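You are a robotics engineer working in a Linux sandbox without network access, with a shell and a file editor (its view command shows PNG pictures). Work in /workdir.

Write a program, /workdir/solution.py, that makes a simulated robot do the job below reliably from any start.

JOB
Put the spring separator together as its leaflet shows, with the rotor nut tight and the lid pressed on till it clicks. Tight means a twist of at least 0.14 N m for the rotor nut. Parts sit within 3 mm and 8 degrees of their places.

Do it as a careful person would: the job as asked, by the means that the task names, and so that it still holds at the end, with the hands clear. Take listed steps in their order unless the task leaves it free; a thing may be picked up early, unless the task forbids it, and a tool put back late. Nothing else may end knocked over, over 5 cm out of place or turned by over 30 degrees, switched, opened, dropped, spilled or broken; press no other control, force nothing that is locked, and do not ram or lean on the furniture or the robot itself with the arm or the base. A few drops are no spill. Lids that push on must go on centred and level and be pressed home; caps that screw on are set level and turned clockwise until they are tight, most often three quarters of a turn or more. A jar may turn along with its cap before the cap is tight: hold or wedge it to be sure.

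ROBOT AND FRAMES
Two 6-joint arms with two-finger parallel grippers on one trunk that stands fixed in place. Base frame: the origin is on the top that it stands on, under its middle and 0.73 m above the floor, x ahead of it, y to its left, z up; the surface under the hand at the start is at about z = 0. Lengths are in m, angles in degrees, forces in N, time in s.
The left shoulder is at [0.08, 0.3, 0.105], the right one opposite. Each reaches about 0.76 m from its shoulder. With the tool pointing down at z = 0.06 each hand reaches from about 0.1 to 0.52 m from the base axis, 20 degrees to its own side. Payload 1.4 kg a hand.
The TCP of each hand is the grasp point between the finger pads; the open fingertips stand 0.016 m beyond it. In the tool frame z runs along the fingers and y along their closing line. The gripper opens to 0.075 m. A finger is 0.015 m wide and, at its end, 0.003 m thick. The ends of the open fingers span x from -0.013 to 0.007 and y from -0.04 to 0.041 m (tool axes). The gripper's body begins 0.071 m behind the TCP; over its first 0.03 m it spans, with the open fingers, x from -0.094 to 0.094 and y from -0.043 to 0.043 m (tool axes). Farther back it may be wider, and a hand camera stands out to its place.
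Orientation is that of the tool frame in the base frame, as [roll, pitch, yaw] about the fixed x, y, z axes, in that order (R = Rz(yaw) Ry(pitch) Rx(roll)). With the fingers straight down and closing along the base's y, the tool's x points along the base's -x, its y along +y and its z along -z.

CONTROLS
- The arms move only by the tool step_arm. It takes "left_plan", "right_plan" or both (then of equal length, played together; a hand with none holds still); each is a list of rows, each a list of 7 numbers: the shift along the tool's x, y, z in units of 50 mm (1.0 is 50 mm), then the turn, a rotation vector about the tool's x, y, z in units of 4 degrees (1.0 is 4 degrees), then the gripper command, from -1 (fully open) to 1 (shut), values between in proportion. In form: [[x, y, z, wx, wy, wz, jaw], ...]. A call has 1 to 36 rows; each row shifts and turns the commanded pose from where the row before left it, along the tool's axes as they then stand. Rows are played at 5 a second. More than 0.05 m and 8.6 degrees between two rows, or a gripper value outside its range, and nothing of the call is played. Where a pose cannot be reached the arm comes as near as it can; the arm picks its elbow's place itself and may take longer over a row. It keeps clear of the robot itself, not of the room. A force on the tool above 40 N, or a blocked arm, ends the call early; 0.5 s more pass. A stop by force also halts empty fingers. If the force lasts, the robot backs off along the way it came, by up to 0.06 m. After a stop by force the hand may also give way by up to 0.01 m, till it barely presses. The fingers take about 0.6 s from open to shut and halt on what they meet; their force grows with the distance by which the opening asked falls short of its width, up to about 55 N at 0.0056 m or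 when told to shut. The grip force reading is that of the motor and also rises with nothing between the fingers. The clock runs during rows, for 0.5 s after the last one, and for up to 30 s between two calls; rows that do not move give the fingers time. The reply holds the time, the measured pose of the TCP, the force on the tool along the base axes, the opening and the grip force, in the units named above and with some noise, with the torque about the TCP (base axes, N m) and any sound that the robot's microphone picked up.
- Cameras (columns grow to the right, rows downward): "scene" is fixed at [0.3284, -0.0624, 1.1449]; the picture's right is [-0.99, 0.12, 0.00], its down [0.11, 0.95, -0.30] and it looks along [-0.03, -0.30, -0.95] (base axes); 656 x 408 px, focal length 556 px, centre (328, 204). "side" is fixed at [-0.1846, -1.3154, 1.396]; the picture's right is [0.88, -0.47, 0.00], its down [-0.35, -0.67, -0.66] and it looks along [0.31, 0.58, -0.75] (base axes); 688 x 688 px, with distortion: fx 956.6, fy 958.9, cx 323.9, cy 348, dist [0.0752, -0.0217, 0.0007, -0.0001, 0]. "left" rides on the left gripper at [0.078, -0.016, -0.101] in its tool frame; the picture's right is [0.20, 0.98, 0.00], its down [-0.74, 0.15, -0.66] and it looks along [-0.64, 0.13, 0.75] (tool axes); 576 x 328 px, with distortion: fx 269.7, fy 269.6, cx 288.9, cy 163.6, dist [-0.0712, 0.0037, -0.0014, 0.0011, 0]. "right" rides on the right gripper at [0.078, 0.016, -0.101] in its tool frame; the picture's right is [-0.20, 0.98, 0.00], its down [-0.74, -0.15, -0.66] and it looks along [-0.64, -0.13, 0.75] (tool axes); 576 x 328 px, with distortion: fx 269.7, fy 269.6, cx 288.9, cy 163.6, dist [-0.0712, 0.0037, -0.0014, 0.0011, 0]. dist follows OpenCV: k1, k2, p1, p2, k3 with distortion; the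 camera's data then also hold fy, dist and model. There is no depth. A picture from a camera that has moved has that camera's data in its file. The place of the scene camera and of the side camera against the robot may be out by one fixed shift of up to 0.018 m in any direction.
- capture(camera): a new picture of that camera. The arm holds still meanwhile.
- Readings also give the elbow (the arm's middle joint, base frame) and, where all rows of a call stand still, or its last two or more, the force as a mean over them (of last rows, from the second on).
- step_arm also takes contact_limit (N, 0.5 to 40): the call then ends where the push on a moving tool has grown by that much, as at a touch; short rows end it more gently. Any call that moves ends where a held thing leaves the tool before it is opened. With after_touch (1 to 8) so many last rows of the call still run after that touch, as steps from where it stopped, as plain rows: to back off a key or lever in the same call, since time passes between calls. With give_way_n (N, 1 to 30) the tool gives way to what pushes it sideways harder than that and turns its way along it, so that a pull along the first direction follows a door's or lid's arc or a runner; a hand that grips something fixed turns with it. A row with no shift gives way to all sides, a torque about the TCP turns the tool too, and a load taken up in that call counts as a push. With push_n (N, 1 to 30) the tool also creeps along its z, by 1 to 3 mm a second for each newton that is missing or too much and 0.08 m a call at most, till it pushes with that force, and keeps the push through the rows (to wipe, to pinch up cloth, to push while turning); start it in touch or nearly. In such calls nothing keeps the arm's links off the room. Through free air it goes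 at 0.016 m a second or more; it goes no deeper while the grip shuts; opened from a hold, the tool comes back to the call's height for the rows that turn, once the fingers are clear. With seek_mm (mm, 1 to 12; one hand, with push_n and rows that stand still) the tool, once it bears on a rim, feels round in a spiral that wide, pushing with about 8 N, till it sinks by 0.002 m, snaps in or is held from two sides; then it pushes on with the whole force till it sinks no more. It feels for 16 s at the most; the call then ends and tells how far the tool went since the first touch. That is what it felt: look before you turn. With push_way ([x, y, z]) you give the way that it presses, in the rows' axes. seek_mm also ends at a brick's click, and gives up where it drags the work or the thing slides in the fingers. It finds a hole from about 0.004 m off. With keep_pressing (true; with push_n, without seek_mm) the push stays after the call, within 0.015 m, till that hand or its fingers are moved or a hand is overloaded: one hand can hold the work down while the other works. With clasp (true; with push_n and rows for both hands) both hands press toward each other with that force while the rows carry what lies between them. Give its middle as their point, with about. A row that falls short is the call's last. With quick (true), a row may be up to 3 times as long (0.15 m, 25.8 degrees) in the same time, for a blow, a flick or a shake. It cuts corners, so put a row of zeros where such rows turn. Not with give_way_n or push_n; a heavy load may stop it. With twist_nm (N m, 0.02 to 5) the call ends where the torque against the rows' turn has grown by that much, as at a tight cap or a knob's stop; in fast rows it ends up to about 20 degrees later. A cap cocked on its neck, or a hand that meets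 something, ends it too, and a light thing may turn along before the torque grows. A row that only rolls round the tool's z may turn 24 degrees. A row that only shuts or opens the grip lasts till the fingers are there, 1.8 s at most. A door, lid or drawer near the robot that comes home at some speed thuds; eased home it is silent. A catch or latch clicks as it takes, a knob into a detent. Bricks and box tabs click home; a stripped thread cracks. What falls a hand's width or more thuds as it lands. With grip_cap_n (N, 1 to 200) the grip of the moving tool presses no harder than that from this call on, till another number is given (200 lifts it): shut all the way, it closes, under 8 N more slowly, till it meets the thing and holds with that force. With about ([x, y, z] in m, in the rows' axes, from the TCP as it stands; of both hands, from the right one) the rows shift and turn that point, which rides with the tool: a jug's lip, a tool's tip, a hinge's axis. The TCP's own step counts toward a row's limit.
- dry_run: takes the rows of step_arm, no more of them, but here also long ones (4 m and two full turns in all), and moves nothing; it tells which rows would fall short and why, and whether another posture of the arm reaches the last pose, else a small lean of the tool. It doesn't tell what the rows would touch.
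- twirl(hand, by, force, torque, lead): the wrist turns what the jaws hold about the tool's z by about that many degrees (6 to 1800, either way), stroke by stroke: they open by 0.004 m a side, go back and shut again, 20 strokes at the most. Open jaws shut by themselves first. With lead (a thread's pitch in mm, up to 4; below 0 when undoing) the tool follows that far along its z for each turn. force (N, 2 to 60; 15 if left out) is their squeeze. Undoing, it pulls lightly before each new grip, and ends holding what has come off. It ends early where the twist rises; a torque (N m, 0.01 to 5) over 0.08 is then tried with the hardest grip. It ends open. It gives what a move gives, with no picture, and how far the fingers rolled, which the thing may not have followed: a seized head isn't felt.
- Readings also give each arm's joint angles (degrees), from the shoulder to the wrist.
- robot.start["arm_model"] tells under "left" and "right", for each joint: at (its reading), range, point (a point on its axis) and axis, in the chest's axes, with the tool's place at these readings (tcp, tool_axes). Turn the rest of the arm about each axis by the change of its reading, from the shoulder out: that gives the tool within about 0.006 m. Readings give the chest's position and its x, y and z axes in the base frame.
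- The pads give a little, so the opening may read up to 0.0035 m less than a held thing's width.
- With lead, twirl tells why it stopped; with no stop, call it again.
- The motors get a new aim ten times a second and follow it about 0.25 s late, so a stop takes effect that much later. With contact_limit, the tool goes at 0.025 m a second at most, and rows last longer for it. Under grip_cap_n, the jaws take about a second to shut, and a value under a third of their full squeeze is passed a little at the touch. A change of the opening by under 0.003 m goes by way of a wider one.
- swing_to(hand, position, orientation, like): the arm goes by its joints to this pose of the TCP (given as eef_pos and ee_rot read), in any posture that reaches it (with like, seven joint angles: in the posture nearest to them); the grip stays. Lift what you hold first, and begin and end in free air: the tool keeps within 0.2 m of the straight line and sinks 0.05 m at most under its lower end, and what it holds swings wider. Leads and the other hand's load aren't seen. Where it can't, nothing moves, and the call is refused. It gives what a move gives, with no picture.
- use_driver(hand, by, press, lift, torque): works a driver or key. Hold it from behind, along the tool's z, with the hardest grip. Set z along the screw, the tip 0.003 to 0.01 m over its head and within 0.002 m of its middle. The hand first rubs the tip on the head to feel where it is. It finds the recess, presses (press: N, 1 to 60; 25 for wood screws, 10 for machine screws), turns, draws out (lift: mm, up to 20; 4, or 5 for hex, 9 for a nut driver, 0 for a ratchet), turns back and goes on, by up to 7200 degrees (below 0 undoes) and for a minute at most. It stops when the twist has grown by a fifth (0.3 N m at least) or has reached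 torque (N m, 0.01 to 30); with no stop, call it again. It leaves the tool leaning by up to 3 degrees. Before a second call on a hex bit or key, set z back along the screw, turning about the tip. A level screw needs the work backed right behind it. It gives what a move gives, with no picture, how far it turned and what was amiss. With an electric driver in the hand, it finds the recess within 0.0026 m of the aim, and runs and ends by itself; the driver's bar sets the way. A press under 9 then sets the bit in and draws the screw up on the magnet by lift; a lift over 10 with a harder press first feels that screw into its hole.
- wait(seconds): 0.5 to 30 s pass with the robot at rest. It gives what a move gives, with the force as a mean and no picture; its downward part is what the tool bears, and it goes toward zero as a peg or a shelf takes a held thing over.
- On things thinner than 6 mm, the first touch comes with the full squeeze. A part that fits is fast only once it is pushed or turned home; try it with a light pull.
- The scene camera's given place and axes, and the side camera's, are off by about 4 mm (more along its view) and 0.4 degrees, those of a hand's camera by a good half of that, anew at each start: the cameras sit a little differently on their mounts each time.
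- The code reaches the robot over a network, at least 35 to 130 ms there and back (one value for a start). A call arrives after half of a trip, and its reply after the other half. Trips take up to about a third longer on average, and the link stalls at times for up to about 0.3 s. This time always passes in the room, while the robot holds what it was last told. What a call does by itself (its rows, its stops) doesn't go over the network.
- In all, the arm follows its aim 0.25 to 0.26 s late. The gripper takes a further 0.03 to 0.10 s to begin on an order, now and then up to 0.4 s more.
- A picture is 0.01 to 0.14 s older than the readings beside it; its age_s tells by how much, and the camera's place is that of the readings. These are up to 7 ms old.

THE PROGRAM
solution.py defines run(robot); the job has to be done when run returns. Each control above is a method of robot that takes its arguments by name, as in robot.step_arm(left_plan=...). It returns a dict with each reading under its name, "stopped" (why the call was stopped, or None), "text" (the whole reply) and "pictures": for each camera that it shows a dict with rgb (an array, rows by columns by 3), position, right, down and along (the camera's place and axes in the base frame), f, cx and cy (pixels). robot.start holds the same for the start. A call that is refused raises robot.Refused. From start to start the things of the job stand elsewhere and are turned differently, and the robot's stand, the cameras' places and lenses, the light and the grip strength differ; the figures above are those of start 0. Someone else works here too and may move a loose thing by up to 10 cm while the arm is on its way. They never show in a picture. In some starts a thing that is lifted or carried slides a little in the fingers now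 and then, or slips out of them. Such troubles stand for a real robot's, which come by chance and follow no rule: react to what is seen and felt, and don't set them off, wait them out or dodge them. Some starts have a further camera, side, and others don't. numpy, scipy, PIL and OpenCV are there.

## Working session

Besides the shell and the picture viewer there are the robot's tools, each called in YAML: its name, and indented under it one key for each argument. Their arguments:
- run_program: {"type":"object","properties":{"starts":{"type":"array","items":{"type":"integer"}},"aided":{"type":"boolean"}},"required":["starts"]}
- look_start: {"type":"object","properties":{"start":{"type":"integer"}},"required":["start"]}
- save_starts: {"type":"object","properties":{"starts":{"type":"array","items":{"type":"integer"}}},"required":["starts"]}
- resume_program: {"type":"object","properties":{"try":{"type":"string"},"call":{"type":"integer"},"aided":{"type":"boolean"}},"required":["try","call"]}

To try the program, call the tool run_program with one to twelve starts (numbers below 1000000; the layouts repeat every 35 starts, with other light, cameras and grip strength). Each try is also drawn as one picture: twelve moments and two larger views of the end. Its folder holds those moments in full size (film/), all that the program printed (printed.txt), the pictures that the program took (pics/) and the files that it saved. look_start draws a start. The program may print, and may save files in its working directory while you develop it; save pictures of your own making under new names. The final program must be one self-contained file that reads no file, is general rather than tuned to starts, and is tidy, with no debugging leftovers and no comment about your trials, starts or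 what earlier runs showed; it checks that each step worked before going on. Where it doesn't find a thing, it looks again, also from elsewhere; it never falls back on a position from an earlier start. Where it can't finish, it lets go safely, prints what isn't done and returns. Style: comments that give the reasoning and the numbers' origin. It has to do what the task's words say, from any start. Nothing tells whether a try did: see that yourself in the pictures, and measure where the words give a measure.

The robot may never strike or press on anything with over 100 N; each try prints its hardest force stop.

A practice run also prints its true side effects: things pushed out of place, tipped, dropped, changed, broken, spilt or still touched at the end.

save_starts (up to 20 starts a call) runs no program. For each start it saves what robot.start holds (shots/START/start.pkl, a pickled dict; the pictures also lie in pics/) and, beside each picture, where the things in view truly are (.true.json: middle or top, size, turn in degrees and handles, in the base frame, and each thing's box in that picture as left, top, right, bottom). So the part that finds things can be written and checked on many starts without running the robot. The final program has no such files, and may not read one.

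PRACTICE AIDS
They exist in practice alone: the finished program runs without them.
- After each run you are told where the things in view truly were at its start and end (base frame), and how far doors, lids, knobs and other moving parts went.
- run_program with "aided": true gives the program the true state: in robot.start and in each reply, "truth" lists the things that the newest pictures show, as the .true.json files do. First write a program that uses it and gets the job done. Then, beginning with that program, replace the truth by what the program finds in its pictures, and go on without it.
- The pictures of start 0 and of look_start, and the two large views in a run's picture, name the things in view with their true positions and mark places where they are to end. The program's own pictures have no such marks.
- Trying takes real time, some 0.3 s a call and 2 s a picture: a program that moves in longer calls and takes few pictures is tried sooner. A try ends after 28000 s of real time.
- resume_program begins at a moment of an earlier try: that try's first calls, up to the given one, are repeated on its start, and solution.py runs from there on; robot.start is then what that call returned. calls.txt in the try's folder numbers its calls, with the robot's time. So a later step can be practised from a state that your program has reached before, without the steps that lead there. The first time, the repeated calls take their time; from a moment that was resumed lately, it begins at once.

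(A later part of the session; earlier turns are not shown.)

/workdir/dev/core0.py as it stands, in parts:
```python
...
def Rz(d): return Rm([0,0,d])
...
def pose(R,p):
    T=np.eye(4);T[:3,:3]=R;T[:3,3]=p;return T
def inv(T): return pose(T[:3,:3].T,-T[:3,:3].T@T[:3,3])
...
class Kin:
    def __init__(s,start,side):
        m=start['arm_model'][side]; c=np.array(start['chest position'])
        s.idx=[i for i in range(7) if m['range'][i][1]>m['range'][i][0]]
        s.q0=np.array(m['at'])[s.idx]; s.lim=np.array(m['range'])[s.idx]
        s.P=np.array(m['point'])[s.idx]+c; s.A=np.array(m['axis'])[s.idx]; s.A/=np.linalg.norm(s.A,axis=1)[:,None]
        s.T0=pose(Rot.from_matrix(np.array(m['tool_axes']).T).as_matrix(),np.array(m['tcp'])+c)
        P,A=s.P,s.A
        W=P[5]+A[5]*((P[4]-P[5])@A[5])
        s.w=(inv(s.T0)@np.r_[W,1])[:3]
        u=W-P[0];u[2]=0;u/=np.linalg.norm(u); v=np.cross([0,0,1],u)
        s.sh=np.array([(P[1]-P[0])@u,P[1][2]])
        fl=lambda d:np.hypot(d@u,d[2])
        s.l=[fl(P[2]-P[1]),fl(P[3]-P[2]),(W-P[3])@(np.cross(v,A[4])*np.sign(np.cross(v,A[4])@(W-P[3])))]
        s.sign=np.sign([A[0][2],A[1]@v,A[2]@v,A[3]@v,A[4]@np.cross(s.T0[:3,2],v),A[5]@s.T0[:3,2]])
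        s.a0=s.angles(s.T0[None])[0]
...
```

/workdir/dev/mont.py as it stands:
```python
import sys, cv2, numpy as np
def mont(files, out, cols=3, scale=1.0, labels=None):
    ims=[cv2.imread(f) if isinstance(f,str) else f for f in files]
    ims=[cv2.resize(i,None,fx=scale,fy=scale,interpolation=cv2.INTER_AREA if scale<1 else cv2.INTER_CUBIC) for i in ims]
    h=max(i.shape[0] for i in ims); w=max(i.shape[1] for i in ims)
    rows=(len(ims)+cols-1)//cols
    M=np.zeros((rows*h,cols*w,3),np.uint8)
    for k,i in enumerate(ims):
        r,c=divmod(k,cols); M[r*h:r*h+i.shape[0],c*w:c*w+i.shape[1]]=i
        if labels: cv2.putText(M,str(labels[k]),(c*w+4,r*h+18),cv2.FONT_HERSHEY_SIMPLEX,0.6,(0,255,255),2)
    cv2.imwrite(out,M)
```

run_program:
  starts: [5]
  aided: true

```text
start 5: the program ran to its end; ended at 285 s after 153 calls; force stops 0; side effects: none; picture: runs/005_start5/film.png
truly, at the start (base frame, m): catch cup middle [0.404, -0.128, 0.028], turned -89.0 degrees; orange rotor middle [0.26, 0.055, 0.013], turned 174.0 degrees; separator drum middle [0.412, 0.142, 0.031], turned -96.0 degrees; chute gate middle [0.439, -0.057, 0.006], turned -18.0 degrees; feed hopper middle [0.43, -0.276, 0.023], turned 162.0 degrees; rotor nut middle [0.375, 0.006, 0.007], turned -46.0 degrees; drum lid middle [0.312, -0.275, 0.014], turned 17.0 degrees; thumb nut middle [0.333, 0.333, 0.007], turned 90.0 degrees; press bridge middle [0.413, 0.368, 0.006], turned -86.0 degrees; thumb nut middle [0.323, 0.403, 0.007], turned 90.0 degrees; spring separator leaflet middle [0.581, -0.078, 0.133], turned -91.0 degrees; hand press leaflet middle [0.582, 0.538, 0.133], turned -90.0 degrees; gate rest middle [0.188, -0.102, 0.007], turned 0.0 degrees
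truly, at the end (base frame, m): catch cup middle [0.404, -0.128, 0.028], turned -89.0 degrees; orange rotor middle [0.26, 0.055, 0.013], turned 174.0 degrees; separator drum middle [0.412, 0.142, 0.031], turned -96.0 degrees; chute gate middle [0.439, -0.057, 0.006], turned -18.0 degrees; feed hopper middle [0.43, -0.276, 0.023], turned 162.0 degrees; rotor nut middle [0.375, 0.006, 0.007], turned -46.0 degrees; drum lid middle [0.312, -0.275, 0.014], turned 17.0 degrees; gate rest middle [0.188, -0.102, 0.007], turned 0.0 degrees; thumb nut middle [0.333, 0.333, 0.007], turned 90.0 degrees; press bridge middle [0.413, 0.368, 0.006], turned -86.0 degrees; thumb nut middle [0.323, 0.403, 0.007], turned 90.0 degrees; palm knob middle [0.233, 0.378, 0.015], turned 90.0 degrees; hand press leaflet middle [0.582, 0.538, 0.133], turned -90.0 degrees; brass die middle [0.193, 0.523, 0.008], turned -84.0 degrees; spring separator leaflet middle [0.581, -0.078, 0.133], turned -91.0 degrees
6] []
jgo [ 0.3127 -0.2808  0.1161] err mm [-1.3  0.4 -0.2] deg [ 0.1 -0.2 -0.7] None [-0.2, -0.9, -0.2] [  14.3   -7.1  113.4   73.5   90.  -100.6] []
jgo [ 0.4282 -0.275   0.1159] err mm [0.5 0.2 1.6] deg [-0.1 -0.1  0.6] None [-9.2, -1.4, -4.0] [ 4.  32.7 64.2 83.  90.1 -0.3] []
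jgo [ 0.3781 -0.2771  0.1166] err mm [ 1.7 -0.5 -1.6] deg [ 0.1  0.1 -0.6] None [1.1, 0.1, 0.3] [  4.   -2.7 110.4  47.4  90.3   0.9] []
jgo [ 0.4303 -0.274   0.1159] err mm [-2.8  1.8  0.2] deg [-0.1 -0.3  0.5] None [-8.6, 0.1, -3.9] [-1.8 25.3 75.6 78.9 90.1 63.9] []
jgo [ 0.4285 -0.2774  0.1159] err mm [ 0.8 -1.1  0.1] deg [-0.2  0.2 -0.4] None [-8.5, -1.7, -3.5] [  9.5  26.1  74.5  79.6  90.2 -63.8] []
jgo [ 0.4315 -0.2746  0.1159] err mm [ 0.5  1.7 -1.8] deg [0.2 0.  0.5] None [-2.1, 0.9, -2.5] [ -2.5  19.6  84.   76.5  89.8 103.3] []
jgo [ 0.4297 -0.278   0.1159] err mm [-1.5 -2.5  1.5] deg [-0.   0.1 -0.6] None [-6.3, -1.5, -3.1] [   9.7   18.6   84.7   76.8   90.1 -103.4] []
jgo [0.3758 0.0995 0.1167] err mm [-2.1 -0.1  1.4] deg [-0.1 -0.   0.5] None [1.4, 1.0, 0.9] [51.9 36.1 60.9 53.1 90.1 -0.1] []
jgo [0.3831 0.1081 0.1178] err mm [1.2 3.6 2.2] deg [ 0.5 -0.4 -0.2] None [-1.5, -1.0, 0.8] [51.8 49.2 36.5 68.7 90.2  0.5] []
jgo [0.3909 0.1187 0.1184] err mm [ 0.5 -2.8 -1.5] deg [-0.1 -0.1  0.1] None [-7.2, -7.2, -3.4] [46.7 51.2 34.6 74.3 88.5 65.3] []
jgo [0.3921 0.1191 0.1188] err mm [ 0.4 -0.8 -5. ] deg [-0.3  0.4 -0.1] None [6.5, 6.5, 2.8] [ 46.4  40.4  56.7  63.4  88.2 105.4] []
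jgo [0.3936 0.1156 0.1181] err mm [ 0.2 -0.1  4.2] deg [ 0.2  0.1 -0.4] None [-5.9, -9.0, -3.3] [  56.3   39.7   56.2   64.2   91.7 -105. ] []
jgo [ 0.1807 -0.1084  0.1183] err mm [ 1.   0.6 -1.3] deg [-0.2 -0.3  0.4] None [4.0, 4.5, 1.3] [ 5.790e+01 -1.000e-01  1.065e+02  7.360e+01  9.040e+01  3.000e-01] []
jgo [ 0.1464 -0.1586  0.1175] err mm [-1.  -0.3  1. ] deg [0.2 0.4 0.4] None [2.5, 0.0, 1.6] [ 58.4 -38.6 132.4  61.3  90.    1.1] []
jgo [ 0.1795 -0.0973  0.1183] err mm [-0.4 -0.4 -1.5] deg [-0.3 -0.3 -0.2] None [-1.7, -3.9, -2.9] [ 50.2  -4.5 110.7  73.7  90.4  63.3] []
jgo [ 0.1915 -0.111   0.1183] err mm [ 2.  -0.9  0.7] deg [ 0.2  0.  -0.4] None [1.9, 4.9, 2.0] [ 64.2  -5.4 111.   74.2  89.9 -62.4] []
jgo [ 0.1845 -0.093   0.1183] err mm [-1.4  0.9  0.7] deg [-0.1  0.2  0.4] None [-2.9, -3.2, -2.4] [ 49.   -9.2 114.4  75.   89.9 101.5] []
jgo [ 0.1965 -0.1067  0.1183] err mm [ 1.6 -0.7  0.4] deg [ 0.1 -0.2 -0.8] None [0.4, 0.3, -0.3] [  64.9  -10.7  115.7   74.7   90.1 -101.4] []
```

```bash
cd /workdir; head -38 runs/005_start5/printed.txt | cut -c1-150; ls runs/005_start5; cat > dev/show.py <<'EOF'
import sys,pickle; sys.path.insert(0,'/workdir/dev')
from mont import *
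from core0 import *
def load(run,name='right.pkl'): 
    import glob
    return pickle.load(open(glob.glob(f'/workdir/runs/{run}*/'+name)[0],'rb'))
def bgr(e): return e['pic']['rgb'][...,::-1].copy()
EOF
python3 - <<'EOF'
import sys; sys.path.insert(0,'dev')
from show import *
L=load('005')
print([(i,e['tag']) for i,e in enumerate(L)])
mont([bgr(e) for e in L[:12]],'dev/m.png',3,1.1,[e['tag'] for e in L[:12]])
EOF
```

```text
<class 'list'>
jgo [ 0.33 -0.25  0.14] err mm [ 0.9 -0.2 -0.9] deg [-0.   0.2  0. ] None [5.0, -0.1, 2.2] [ 9.  10.4 90.  79.8 90.   9. ] []
zero [0.3307, -0.2498, 0.139] [-180.0, -0.3, 180.0] [1.9, -0.1, 0.8]
zero [0.3306, -0.2498, 0.139] [-180.0, -0.3, 180.0] [2.2, -0.1, 1.8]
zero [0.3306, -0.2498, 0.139] [-180.0, -0.3, 180.0] [1.6, 0.6, 0.1]
zero [0.3306, -0.2498, 0.139] [-180.0, -0.3, 180.0] [1.9, -0.9, 0.6]
step 0 1.0 [ 0.2  0.1 -0.6] [-0.  -0.1  0. ] [2.3, 1.0, 0.8] 6.0
step 0 1.0 [ 2.6 -0.1  0.2] [ 0.   0.1 -0. ] [3.8, 0.5, 1.7] 6.8
step 0 1.0 [ 0.1 -0.1 -0.3] [-0.  -0.1  0. ] [2.0, -0.2, 1.3] 7.6
step 0 1.0 [ 1.5 -0.6  0.2] [-0.   0.1  0.1] [6.2, 0.8, 3.1] 8.4
step 0 -1.0 [-0.2  0.5 -0. ] [0. 0. 0.] [0.9, -0.6, -0.1] 9.2
step 0 -1.0 [-0.3 -0.2 -0. ] [0. 0. 0.] [-3.5, -1.2, -2.0] 10.0
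step 0 -1.0 [-1.6 -0.2 -0.1] [ 0.  -0.1 -0. ] [-2.5, -0.8, -0.1] 10.8
step 0 -1.0 [-1.4  0.2 -0. ] [0. 0. 0.] [-2.3, 0.0, -1.9] 11.7
step 0 4.0 [1.8 0.5 0. ] [-0.   0.1  0. ] [2.7, 0.3, 0.8] 12.4
step 0 -4.0 [-1.6 -0.3 -0.9] [-0.  -0.2  0.1] [-0.1, 0.8, 1.3] 13.2
step 1 1.0 [ 0.   0.7 -0.2] [ 0.  -0.  -0.1] [-0.5, -0.3, -1.5] 14.1
step 1 1.0 [0.2 0.9 0.1] [ 0.  -0.  -0.1] [-2.0, 0.0, -0.5] 14.8
step 1 1.0 [-0.1  1.4  0.8] [ 0.   0.2 -0. ] [-1.4, -1.0, -1.1] 15.7
step 1 1.0 [0.1 0.6 0.2] [0. 0. 0.] [-0.2, -0.2, -0.2] 16.5
step 1 -1.0 [-0.1 -0.8 -0.4] [-0.  -0.   0.1] [-0.7, -0.8, -0.8] 17.3
step 1 -1.0 [0. 0. 0.] [0. 0. 0.] [0.1, -0.4, -0.3] 18.1
step 1 -1.0 [-0.1 -0.8  0.2] [0. 0. 0.] [-1.6, -0.8, -1.3] 18.9
step 1 -1.0 [-0.2 -1.   0.2] [-0.   0.   0.1] [-0.2, 1.0, -0.7] 19.7
step 1 4.0 [-0.1  2.7 -0.2] [ 0.  -0.  -0.1] [-2.5, -1.5, -1.2] 20.5
step 1 -4.0 [-0.  -2.3  0.1] [0. 0. 0.] [-1.1, 1.4, -0.2] 21.3
step 2 1.0 [0.  0.1 0. ] [0. 0. 0.] [0.4, 1.1, 0.7] 22.1
step 2 1.0 [-0.3 -0.3  0.7] [ 0.  -0.1 -0. ] [0.7, -0.3, 0.4] 22.9
step 2 1.0 [0.3 0.4 1.5] [-0.   0.1  0. ] [1.2, 0.5, 0.9] 23.7
step 2 1.0 [-0.  -0.4  0.5] [0. 0. 0.] [0.9, 0.2, 1.5] 24.5
step 2 -1.0 [ 0.1 -0.1 -0.1] [0. 0. 0.] [-1.1, 1.1, -0.6] 25.3
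step 2 -1.0 [ 0.2 -0.  -0.1] [-0.   0.1 -0. ] [0.1, 1.5, 0.0] 26.1
step 2 -1.0 [ 0.3 -0.  -0.3] [0. 0. 0.] [-0.7, 0.9, -1.5] 26.9
step 2 -1.0 [-0.2 -0.3 -1.1] [0. 0. 0.] [-1.6, 0.4, -1.8] 27.7
step 2 4.0 [-0.4  0.4  1.9] [ 0.  -0.1 -0. ] [2.0, 0.3, 1.8] 28.5
step 2 -4.0 [ 0.4 -0.2 -2.1] [-0.   0.1  0. ] [-2.9, 0.7, -2.6] 29.3
jgo [ 0.3047 -0.0175  0.1187] err mm [ 1.3 -6.2  0.2] deg [-1.7 -0.4  1.2] None [-1.6, -2.8, -1.4] [49.  23.3 76.9 70.9 91.1 -1.8] []
jgo [ 0.2943 -0.0296  0.1168] err mm [0.1 4.7 0.2] deg [ 1.7  0.1 -1.2] None [3.9, 4.6, 2.5] [ 49.1   5.  102.5  46.3  89.3   1.3] []
calls.txt
film
film.png
pics
printed.txt
right.pkl
solution.py
[(0, 'motor 0 0 10'), (1, 'motor 0 25 0'), (2, 'motor -70 0 0'), (3, 'motor 70 0 0'), (4, 'motor -110 0 0'), (5, 'motor 110 0 0'), (6, 'ring 0 0 0'), (7, 'ring 0 25 0'), (8, 'ring -70 0 0'), (9, 'ring 70 0 0'), (10, 'ring -110 0 0'), (11, 'ring 110 0 0'), (12, 'catch cup 0 0 10'), (13, 'catch cup 0 25 0'), (14, 'catch cup -70 0 0'), (15, 'catch cup 70 0 0'), (16, 'catch cup -110 0 0'), (17, 'catch cup 110 0 0'), (18, 'orange rotor 0 0 10'), (19, 'orange rotor 0 25 0'), (20, 'orange rotor -70 0 0'), (21, 'orange rotor 70 0 0'), (22, 'orange rotor -110 0 0'), (23, 'orange rotor 110 0 0'), (24, 'rotor nut 0 0 10'), (25, 'rotor nut 0 25 0'), (26, 'rotor nut -70 0 10'), (27, 'rotor nut 70 0 10'), (28, 'rotor nut -110 0 10'), (29, 'rotor nut 110 0 10'), (30, 'chute gate 0 0 10'), (31, 'chute gate 0 25 0'), (32, 'chute gate -70 0 10'), (33, 'chute gate 70 0 10'), (34, 'chute gate -110 0 10'), (35, 'chute gate 110 0 10'), (36, 'drum lid 0 0 0'), (37, 'drum lid 0 25 0'), (38, 'drum lid -70 0 0'), (39, 'drum lid 70 0 0'), (40, 'drum lid -110 0 0'), (41, 'drum lid 110 0 0'), (42, 'feed hopper 0 0 0'), (43, 'feed hopper 0 25 0'), (44, 'feed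 hopper -70 0 0'), (45, 'feed hopper 70 0 0'), (46, 'feed hopper -110 0 0'), (47, 'feed hopper 110 0 0'), (48, 'separator drum 0 0 30'), (49, 'separator drum 0 25 0'), (50, 'separator drum -70 0 20'), (51, 'separator drum -110 0 20'), (52, 'separator drum 110 0 20'), (53, 'gate rest 0 0 0'), (54, 'gate rest 0 25 0'), (55, 'gate rest -70 0 0'), (56, 'gate rest 70 0 0'), (57, 'gate rest -110 0 0'), (58, 'gate rest 110 0 0')]
```

View /workdir/dev/m.png

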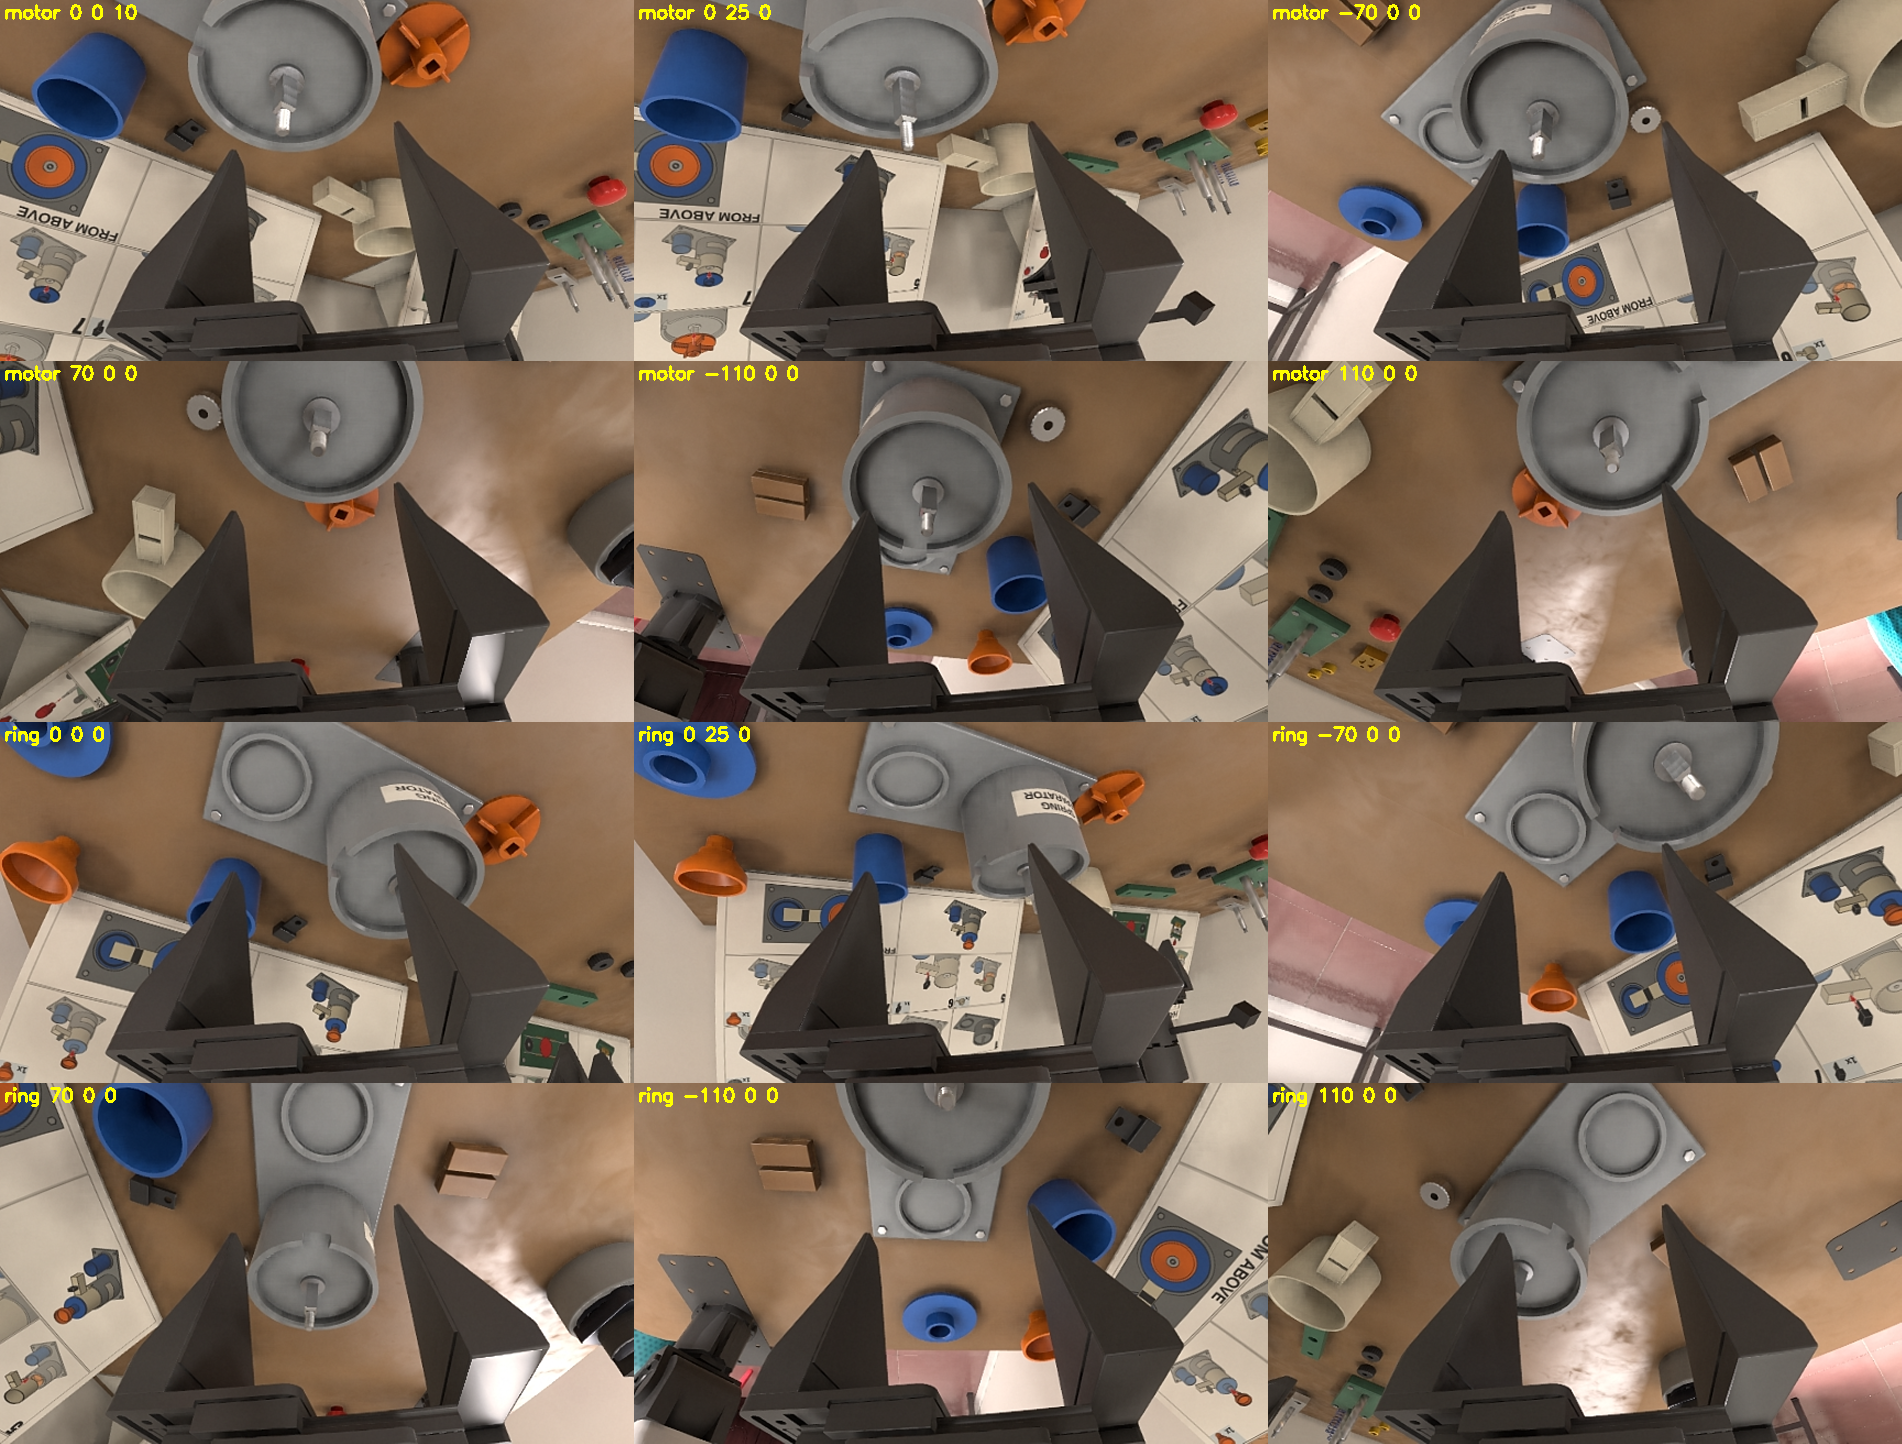

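```bash
cd /workdir; cat >> dev/show.py <<'EOF'
def crop(e,c=(289,75),r=70,s=4):
    im=bgr(e); M=np.array([[s,0,-s*(c[0]-r)+ (s-1)/2],[0,s,-s*(c[1]-r)+(s-1)/2]],float)
    return cv2.warpAffine(im,M,(2*r*s,2*r*s),flags=cv2.INTER_CUBIC)
EOF
python3 - <<'EOF'
import sys; sys.path.insert(0,'dev')
from show import *
L=load('005')
mont([crop(e,r=50,s=3) for e in L[18:36]+L[53:59]],'dev/m.png',6,1)
mont([crop(e,r=75,s=2) for e in L[12:18]+L[36:53]],'dev/m2.png',6,1)
EOF
```

```text
(no output)
```

View /workdir/dev/m.png

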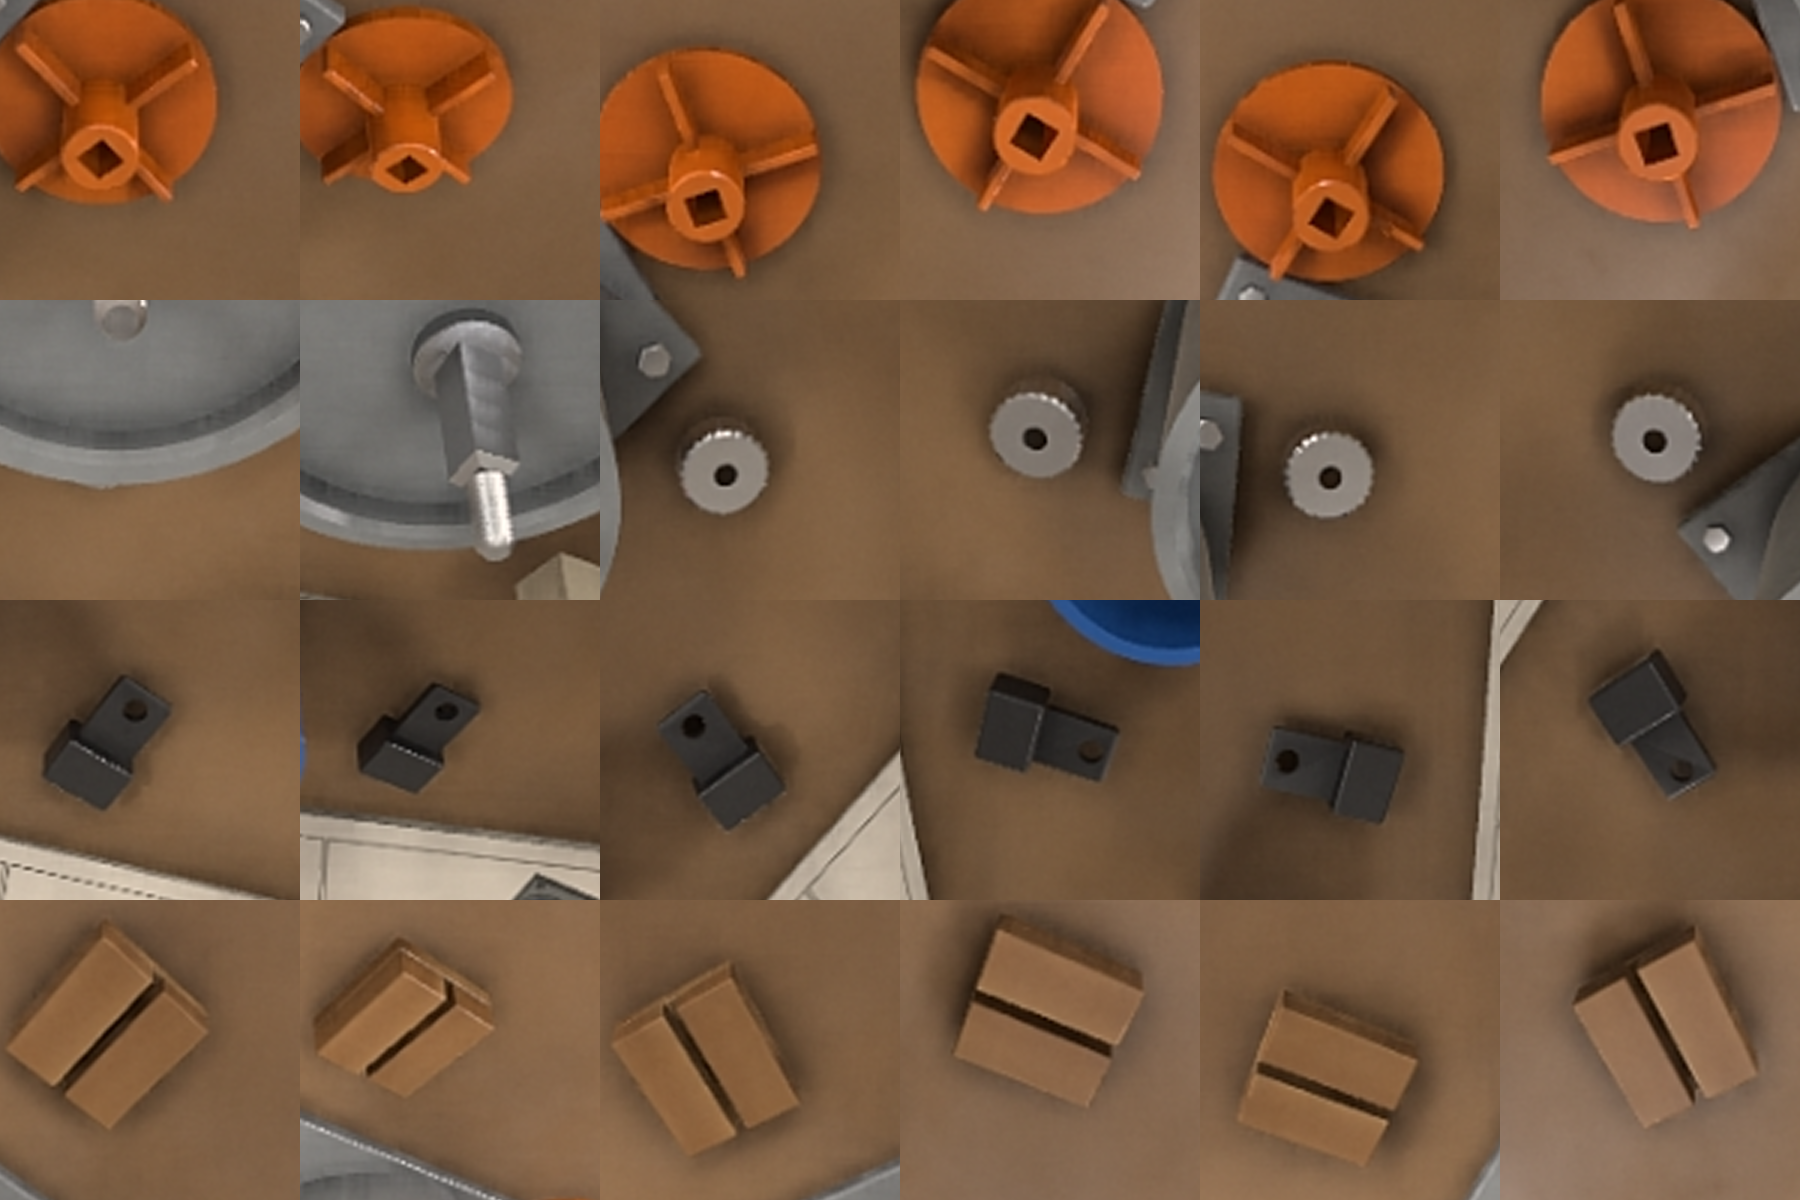

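View /workdir/dev/m2.png

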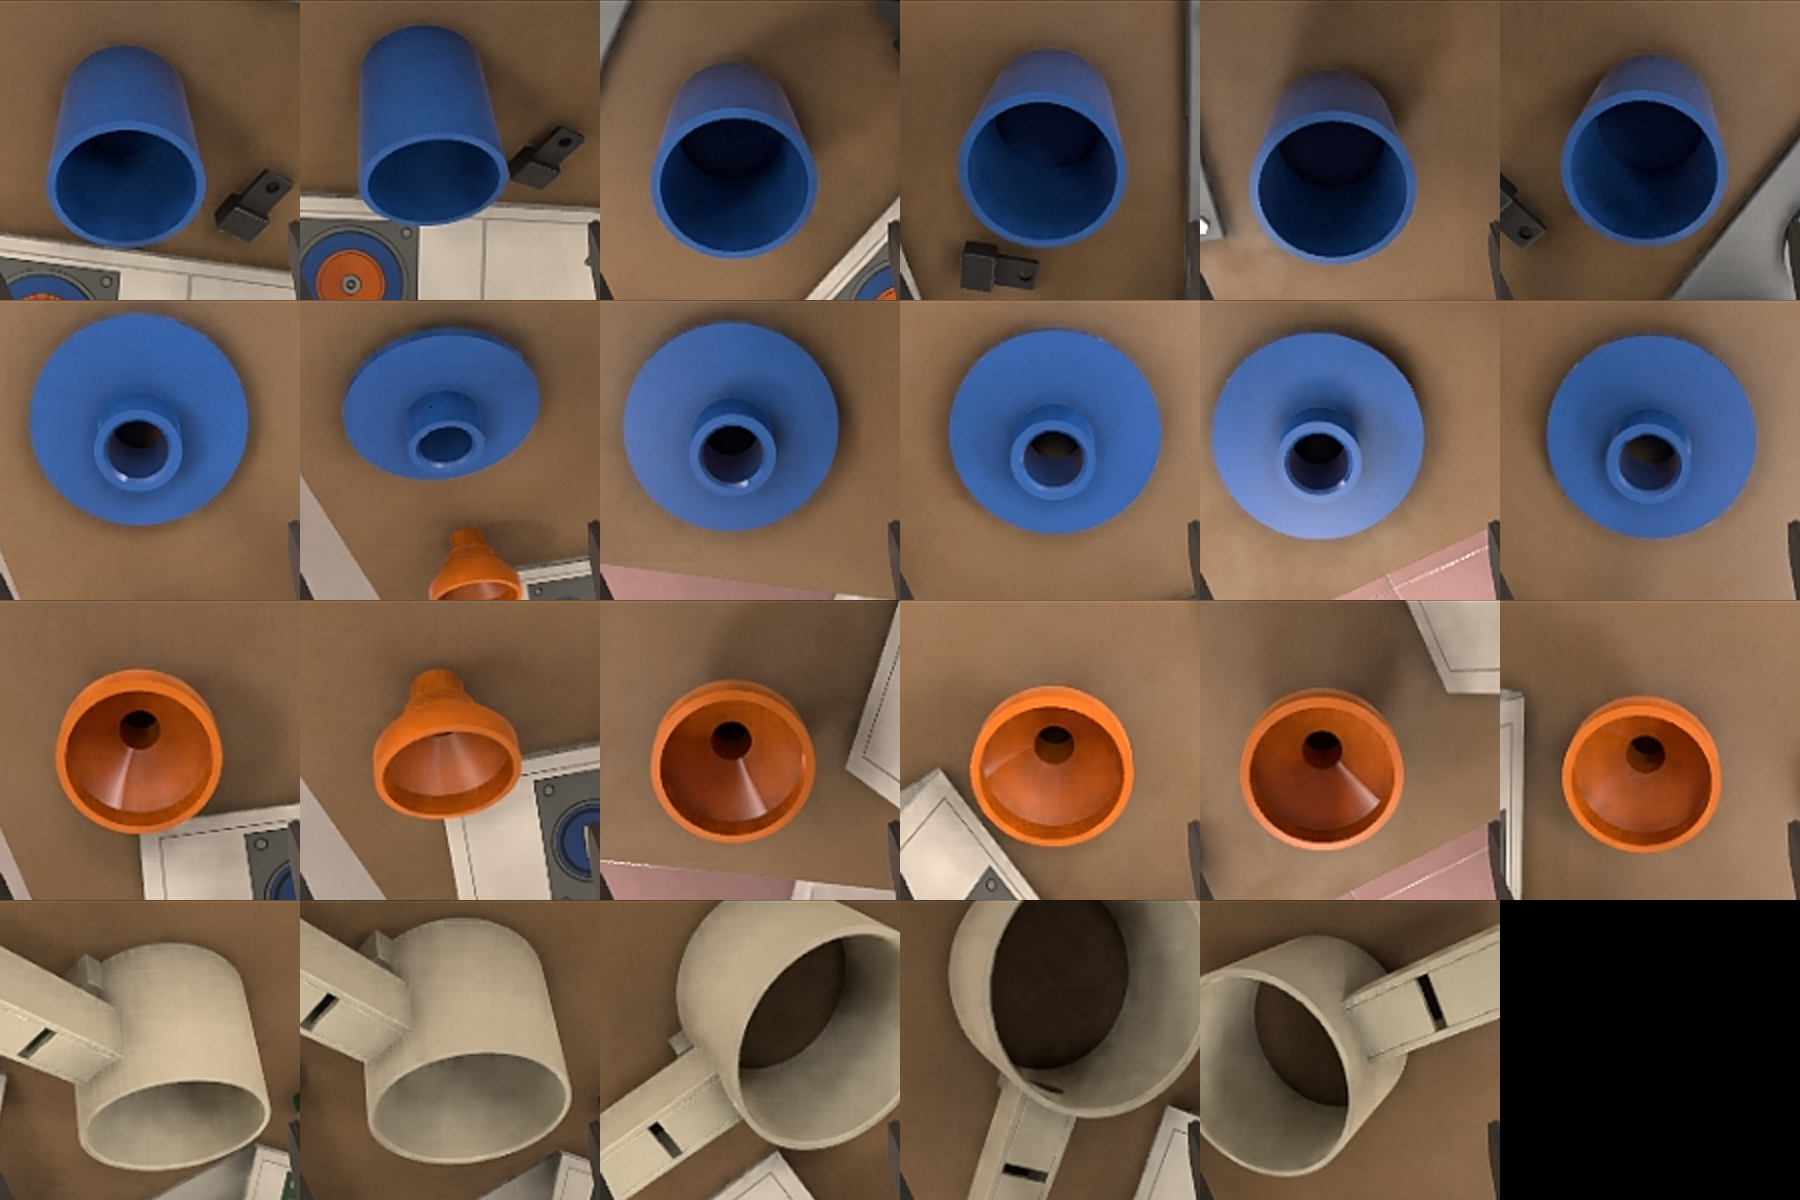

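```bash
cd /workdir; cat > dev/vis0.py <<'EOF'
import numpy as np, cv2
from scipy.spatial import ConvexHull
from scipy.spatial.transform import Rotation as Rot
from core0 import pose, inv, Rz, rotv
def apply(T,p): return p@T[:3,:3].T+T[:3,3]
def unit(v): return v/np.maximum(np.linalg.norm(v,axis=-1,keepdims=True),1e-12)
class Shape:
    def __init__(s,gap=2.0):
        s.P=[];s.D=[];s.cones=[];s.hulls=[];s.gap=gap; s.N=[]
    def line(s,a,b,n=None):
        a,b=np.array(a,float),np.array(b,float); n=n or max(2,int(np.linalg.norm(b-a)/s.gap))
        t=(np.arange(n)+0.5)/n
        s.P.append((a+np.outer(t,b-a))/1000); s.D.append(np.tile(unit(b-a),(n,1))); return s
    def loop(s,pts,n=None):
        for a,b in zip(pts,pts[1:]+pts[:1]): s.line(a,b,n)
        return s
    def circle(s,r,z,c=(0,0),skip=0,n=None):
        n=n or max(12,int(2*np.pi*r/s.gap)); a=np.radians(skip+(360-2*skip)*(np.arange(n)+0.5)/n)
        s.P.append(np.c_[c[0]+r*np.cos(a),c[1]+r*np.sin(a),np.full(n,z)]/1000); s.D.append(np.c_[-np.sin(a),np.cos(a),0*a]); return s
    def lathe(s,prof,c=(0,0),skip=0,n=None,quiet=()):
        for i,((r0,z0),(r1,z1)) in enumerate(zip(prof,prof[1:]+prof[:1])):
            if r0>0 or r1>0: s.cones.append(np.array([c[0],c[1],r0,z0,r1,z1])/1000)
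            if r0>0 and i not in quiet: s.circle(r0,z0,c,skip,n)
        return s
    def hull(s,pts):
        s.hulls.append(np.unique(ConvexHull(np.array(pts)/1000).equations.round(7),axis=0)); return s
    def box(s,x,y,z,yaw=0,n=None):
        v=np.array([[a,b,c] for a in x for b in y for c in z],float)@Rz(yaw).T
        for i in range(8):
            for k in (1,2,4):
                if not i&k: s.line(v[i],v[i+k],n)
        return s.hull(v)
    def edges(s,eye):
        P,D=list(s.P),list(s.D)
        for cx,cy,r0,z0,r1,z1 in s.cones:
            if z1-z0<0.002: continue
            k=(r1-r0)/(z1-z0); ex,ey=eye[0]-cx,eye[1]-cy
            c=np.clip((r0+k*(eye[2]-z0))/np.hypot(ex,ey),-1,1)
            for sg in (-1,1):
                a=np.arctan2(ey,ex)+sg*np.arccos(c); t=(np.arange(10)+0.5)/10
                r=r0+t*(r1-r0); z=z0+t*(z1-z0)
                p=np.c_[cx+r*np.cos(a),cy+r*np.sin(a),z]
                if abs(c)==1: p=p*np.nan
                P.append(p); D.append(np.tile(unit(np.array([k*np.cos(a),k*np.sin(a),1])),(10,1)))
        return np.vstack(P),np.vstack(D)
    def hides(s,eye,P,eps=0.0008):
        d=P-eye; L=np.linalg.norm(d,axis=1); d=d/L[:,None]; out=np.zeros(len(P),bool)
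        with np.errstate(all='ignore'):
            for cx,cy,r0,z0,r1,z1 in s.cones:
                ex,ey=eye[0]-cx,eye[1]-cy
                if abs(z1-z0)<1e-6:
                    t=(z0-eye[2])/d[:,2]; r=np.hypot(ex+t*d[:,0],ey+t*d[:,1])
                    out|=(t>0)&(t<L-eps)&(r>min(r0,r1))&(r<max(r0,r1)); continue
                k=(r1-r0)/(z1-z0); re=r0+k*(eye[2]-z0)
                A=d[:,0]**2+d[:,1]**2-(k*d[:,2])**2; B=ex*d[:,0]+ey*d[:,1]-k*re*d[:,2]; C=ex*ex+ey*ey-re*re
                q=np.sqrt(B*B-A*C)
                for t in ((-B-q)/A,(-B+q)/A):
                    z=eye[2]+t*d[:,2]
                    out|=(t>0)&(t<L-eps)&(z>min(z0,z1))&(z<max(z0,z1))
            for H in s.hulls:
                den=d@H[:,:3].T; t=-(H[:,:3]@eye+H[:,3])/den
                t0=np.where(den<0,t,0).max(1); t1=np.where(den>=0,t,9).min(1)
                out|=(t0<t1)&(t0<L-eps)
        return out
class View:
    def __init__(s,pic):
        s.rgb=pic['rgb']; s.img=cv2.GaussianBlur(s.rgb.astype(np.float32),(0,0),0.6)
        s.f=np.array([pic['f'],pic.get('fy',pic['f'])]); s.c=np.array([pic['cx'],pic['cy']]); s.k=np.array(pic.get('dist',np.zeros(5)),float)
        s.T=pose(Rot.from_matrix(np.array([pic['right'],pic['down'],pic['along']]).T).as_matrix(),pic['position'])
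        s.h,s.w=s.rgb.shape[:2]
    def project(s,P):
        z=np.where(P[...,2]>0.01,P[...,2],np.nan); x,y=P[...,0]/z,P[...,1]/z; r=x*x+y*y; k1,k2,p1,p2,k3=s.k
        g=np.where(r<3,1+r*(k1+r*(k2+r*k3)),np.nan)
        return np.stack([x*g+2*p1*x*y+p2*(r+2*x*x),y*g+p1*(r+2*y*y)+2*p2*x*y],-1)*s.f+s.c-OFF
    def ray(s,uv):
        K=np.array([[s.f[0],0,s.c[0]-OFF],[0,s.f[1],s.c[1]-OFF],[0,0,1]])
        p=cv2.undistortPoints(np.array(uv,float).reshape(-1,1,2),K,s.k).reshape(-1,2)
        return unit(np.c_[p,np.ones(len(p))])
    def inside(s,uv,m=3): return (uv[...,0]>m)&(uv[...,0]<s.w-1-m)&(uv[...,1]>m)&(uv[...,1]<s.h-1-m)
    def profile(s,uv,n,reach):
        t=np.arange(-reach-1,reach+1.01,0.5); tg=np.c_[-n[:,1],n[:,0]]
        acc=0
        for o in (-1,0,1):
            g=((uv+o*tg)[:,None]+t[None,:,None]*n[:,None]).astype(np.float32)
            acc=acc+cv2.remap(s.img,g[...,0],g[...,1],cv2.INTER_LINEAR,borderMode=cv2.BORDER_REPLICATE)
        return t[1:-1],np.linalg.norm(acc[:,2:]-acc[:,:-2],axis=2)/3
    def match(s,uv,n,sig):
        t,g=s.profile(uv,n,int(np.ceil(2.5*sig)))
        a,b,c=g[:,:-2],g[:,1:-1],g[:,2:]; t=t[1:-1]
        sc=np.where((b>=a)&(b>c),np.sqrt(b)*np.exp(-0.5*(t/sig)**2),0)
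        j=sc.argmax(1); i=np.arange(len(j)); a,b,c=a[i,j],b[i,j],c[i,j]
        return t[j]+0.25*(a-c)/np.minimum(a-2*b+c,-1e-6)*(sc[i,j]>0),b*(sc[i,j]>0)
OFF=0.5
def visible(view,shape,T,others=()):
    eye=inv(T)[:3,3]; P,D=shape.edges(eye)
    Pc=apply(T,P); uv=view.project(Pc); ok=view.inside(uv)
    i=np.flatnonzero(ok)
    i=i[~shape.hides(eye,P[i]+0)]
    for sh,To in others:
        Ti=inv(To); i=i[~sh.hides(Ti[:3,3],apply(Ti,Pc[i]))]
    tg=view.project(Pc[i]+1e-4*D[i]@T[:3,:3].T)-uv[i]; tg=unit(tg)
    return i,P[i],uv[i],np.c_[-tg[:,1],tg[:,0]]
def draw(view,items,others=(),scale=3,box=None):
    im=cv2.resize(view.rgb[...,::-1].copy(),None,fx=scale,fy=scale,interpolation=cv2.INTER_CUBIC)
    for sh,T in items:
        _,_,uv,_=visible(view,sh,T,[o for o in list(items)+list(others) if o[1] is not T])
        for u in uv: cv2.circle(im,tuple(np.round(((u+0.5)*scale-0.5)*16).astype(int)),16,(0,255,0),-1,cv2.LINE_AA,4)
    if box is not None: im=im[box[1]*scale:box[3]*scale,box[0]*scale:box[2]*scale]
    return im
EOF
python3 - <<'EOF'
import sys; sys.path.insert(0,'dev')
from show import *
from vis0 import *
L=load('005')
print(L[0]['truth'])
e=L[0]; print(inv(e['T'])@View(e['pic']).T)
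e=L[30]; print(inv(e['T'])@View(e['pic']).T)
import json
im=cv2.resize(bgr(L[7]),None,fx=3,fy=3,interpolation=cv2.INTER_CUBIC); cv2.imwrite('dev/m.png',im)
EOF
```

```text
[{'name': 'catch cup', 'centre': [0.404, -0.128, 0.028], 'size': [0.055, 0.055, 0.055], 'yaw': -89.0, 'tilt': 0, 'foot_top_z': [0.0, 0.055]}, {'name': 'orange rotor', 'centre': [0.26, 0.055, 0.013], 'size': [0.064, 0.064, 0.026], 'yaw': 174.0, 'tilt': 0, 'foot_top_z': [0.0, 0.026]}, {'name': 'separator drum', 'centre': [0.412, 0.142, 0.031], 'size': [0.144, 0.08, 0.062], 'yaw': -96.0, 'tilt': 0, 'foot_top_z': [0.0, 0.062]}, {'name': 'chute gate', 'centre': [0.439, -0.057, 0.006], 'size': [0.012, 0.022, 0.037], 'yaw': -18.0, 'tilt': 90, 'foot_top_z': [0.0, 0.012]}, {'name': 'feed hopper', 'centre': [0.43, -0.276, 0.023], 'size': [0.056, 0.056, 0.046], 'yaw': 162.0, 'tilt': 0, 'foot_top_z': [0.0, 0.046]}, {'name': 'rotor nut', 'centre': [0.375, 0.006, 0.007], 'size': [0.025, 0.025, 0.014], 'yaw': -46.0, 'tilt': 0, 'foot_top_z': [0.0, 0.014]}, {'name': 'drum lid', 'centre': [0.312, -0.275, 0.014], 'size': [0.084, 0.084, 0.027], 'yaw': 17.0, 'tilt': 0, 'foot_top_z': [0.0, 0.027]}, {'name': 'thumb nut', 'centre': [0.333, 0.333, 0.007], 'size': [0.028, 0.028, 0.014], 'yaw': 90.0, 'tilt': 0, 'foot_top_z': [0.0, 0.014]}, {'name': 'press bridge', 'centre': [0.413, 0.368, 0.006], 'size': [0.14, 0.028, 0.012], 'yaw': -86.0, 'tilt': 0, 'foot_top_z': [0.0, 0.012]}, {'name': 'thumb nut', 'centre': [0.323, 0.403, 0.007], 'size': [0.028, 0.028, 0.014], 'yaw': 90.0, 'tilt': 0, 'foot_top_z': [0.0, 0.014]}, {'name': 'gate rest', 'centre': [0.188, -0.102, 0.007], 'size': [0.04, 0.036, 0.014], 'yaw': 0.0, 'tilt': 0, 'foot_top_z': [0.0, 0.014]}, {'name': 'palm knob', 'centre': [0.233, 0.378, 0.015], 'size': [0.04, 0.04, 0.029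], 'yaw': 90.0, 'tilt': 0, 'foot_top_z': [0.0, 0.029]}, {'name': 'spring separator leaflet', 'centre': [0.581, -0.078, 0.133], 'size': [0.42, 0.193, 0.265], 'yaw': -91.0, 'tilt': 0, 'foot_top_z': [0.0, 0.265]}, {'name': 'hand press leaflet', 'centre': [0.582, 0.538, 0.133], 'size': [0.42, 0.193, 0.265], 'yaw': -90.0, 'tilt': 0, 'foot_top_z': [0.0, 0.265]}, {'name': 'brass die', 'centre': [0.193, 0.523, 0.008], 'size': [0.068, 0.036, 0.016], 'yaw': -84.0, 'tilt': 0, 'foot_top_z': [0.0, 0.016]}, {'name': 'press ram', 'centre': [0.398, 0.723, 0.045], 'size': [0.14, 0.032, 0.089], 'yaw': -95.0, 'tilt': 0, 'foot_top_z': [0.0, 0.089]}]
[[-0.20648078 -0.73632565 -0.64435256  0.07802682]
 [ 0.97842874 -0.15979014 -0.13093632  0.01597794]
 [-0.00654942 -0.6574889   0.75343577 -0.10059812]
 [ 0.          0.          0.          1.        ]]
[[-2.03047100e-01 -7.39761837e-01 -6.41501598e-01  7.78479901e-02]
 [ 9.79168961e-01 -1.53302817e-01 -1.33140501e-01  1.55271942e-02]
 [ 1.48259296e-04 -6.55172245e-01  7.55479522e-01 -1.00747440e-01]
 [ 0.00000000e+00  0.00000000e+00  0.00000000e+00  1.00000000e+00]]
```

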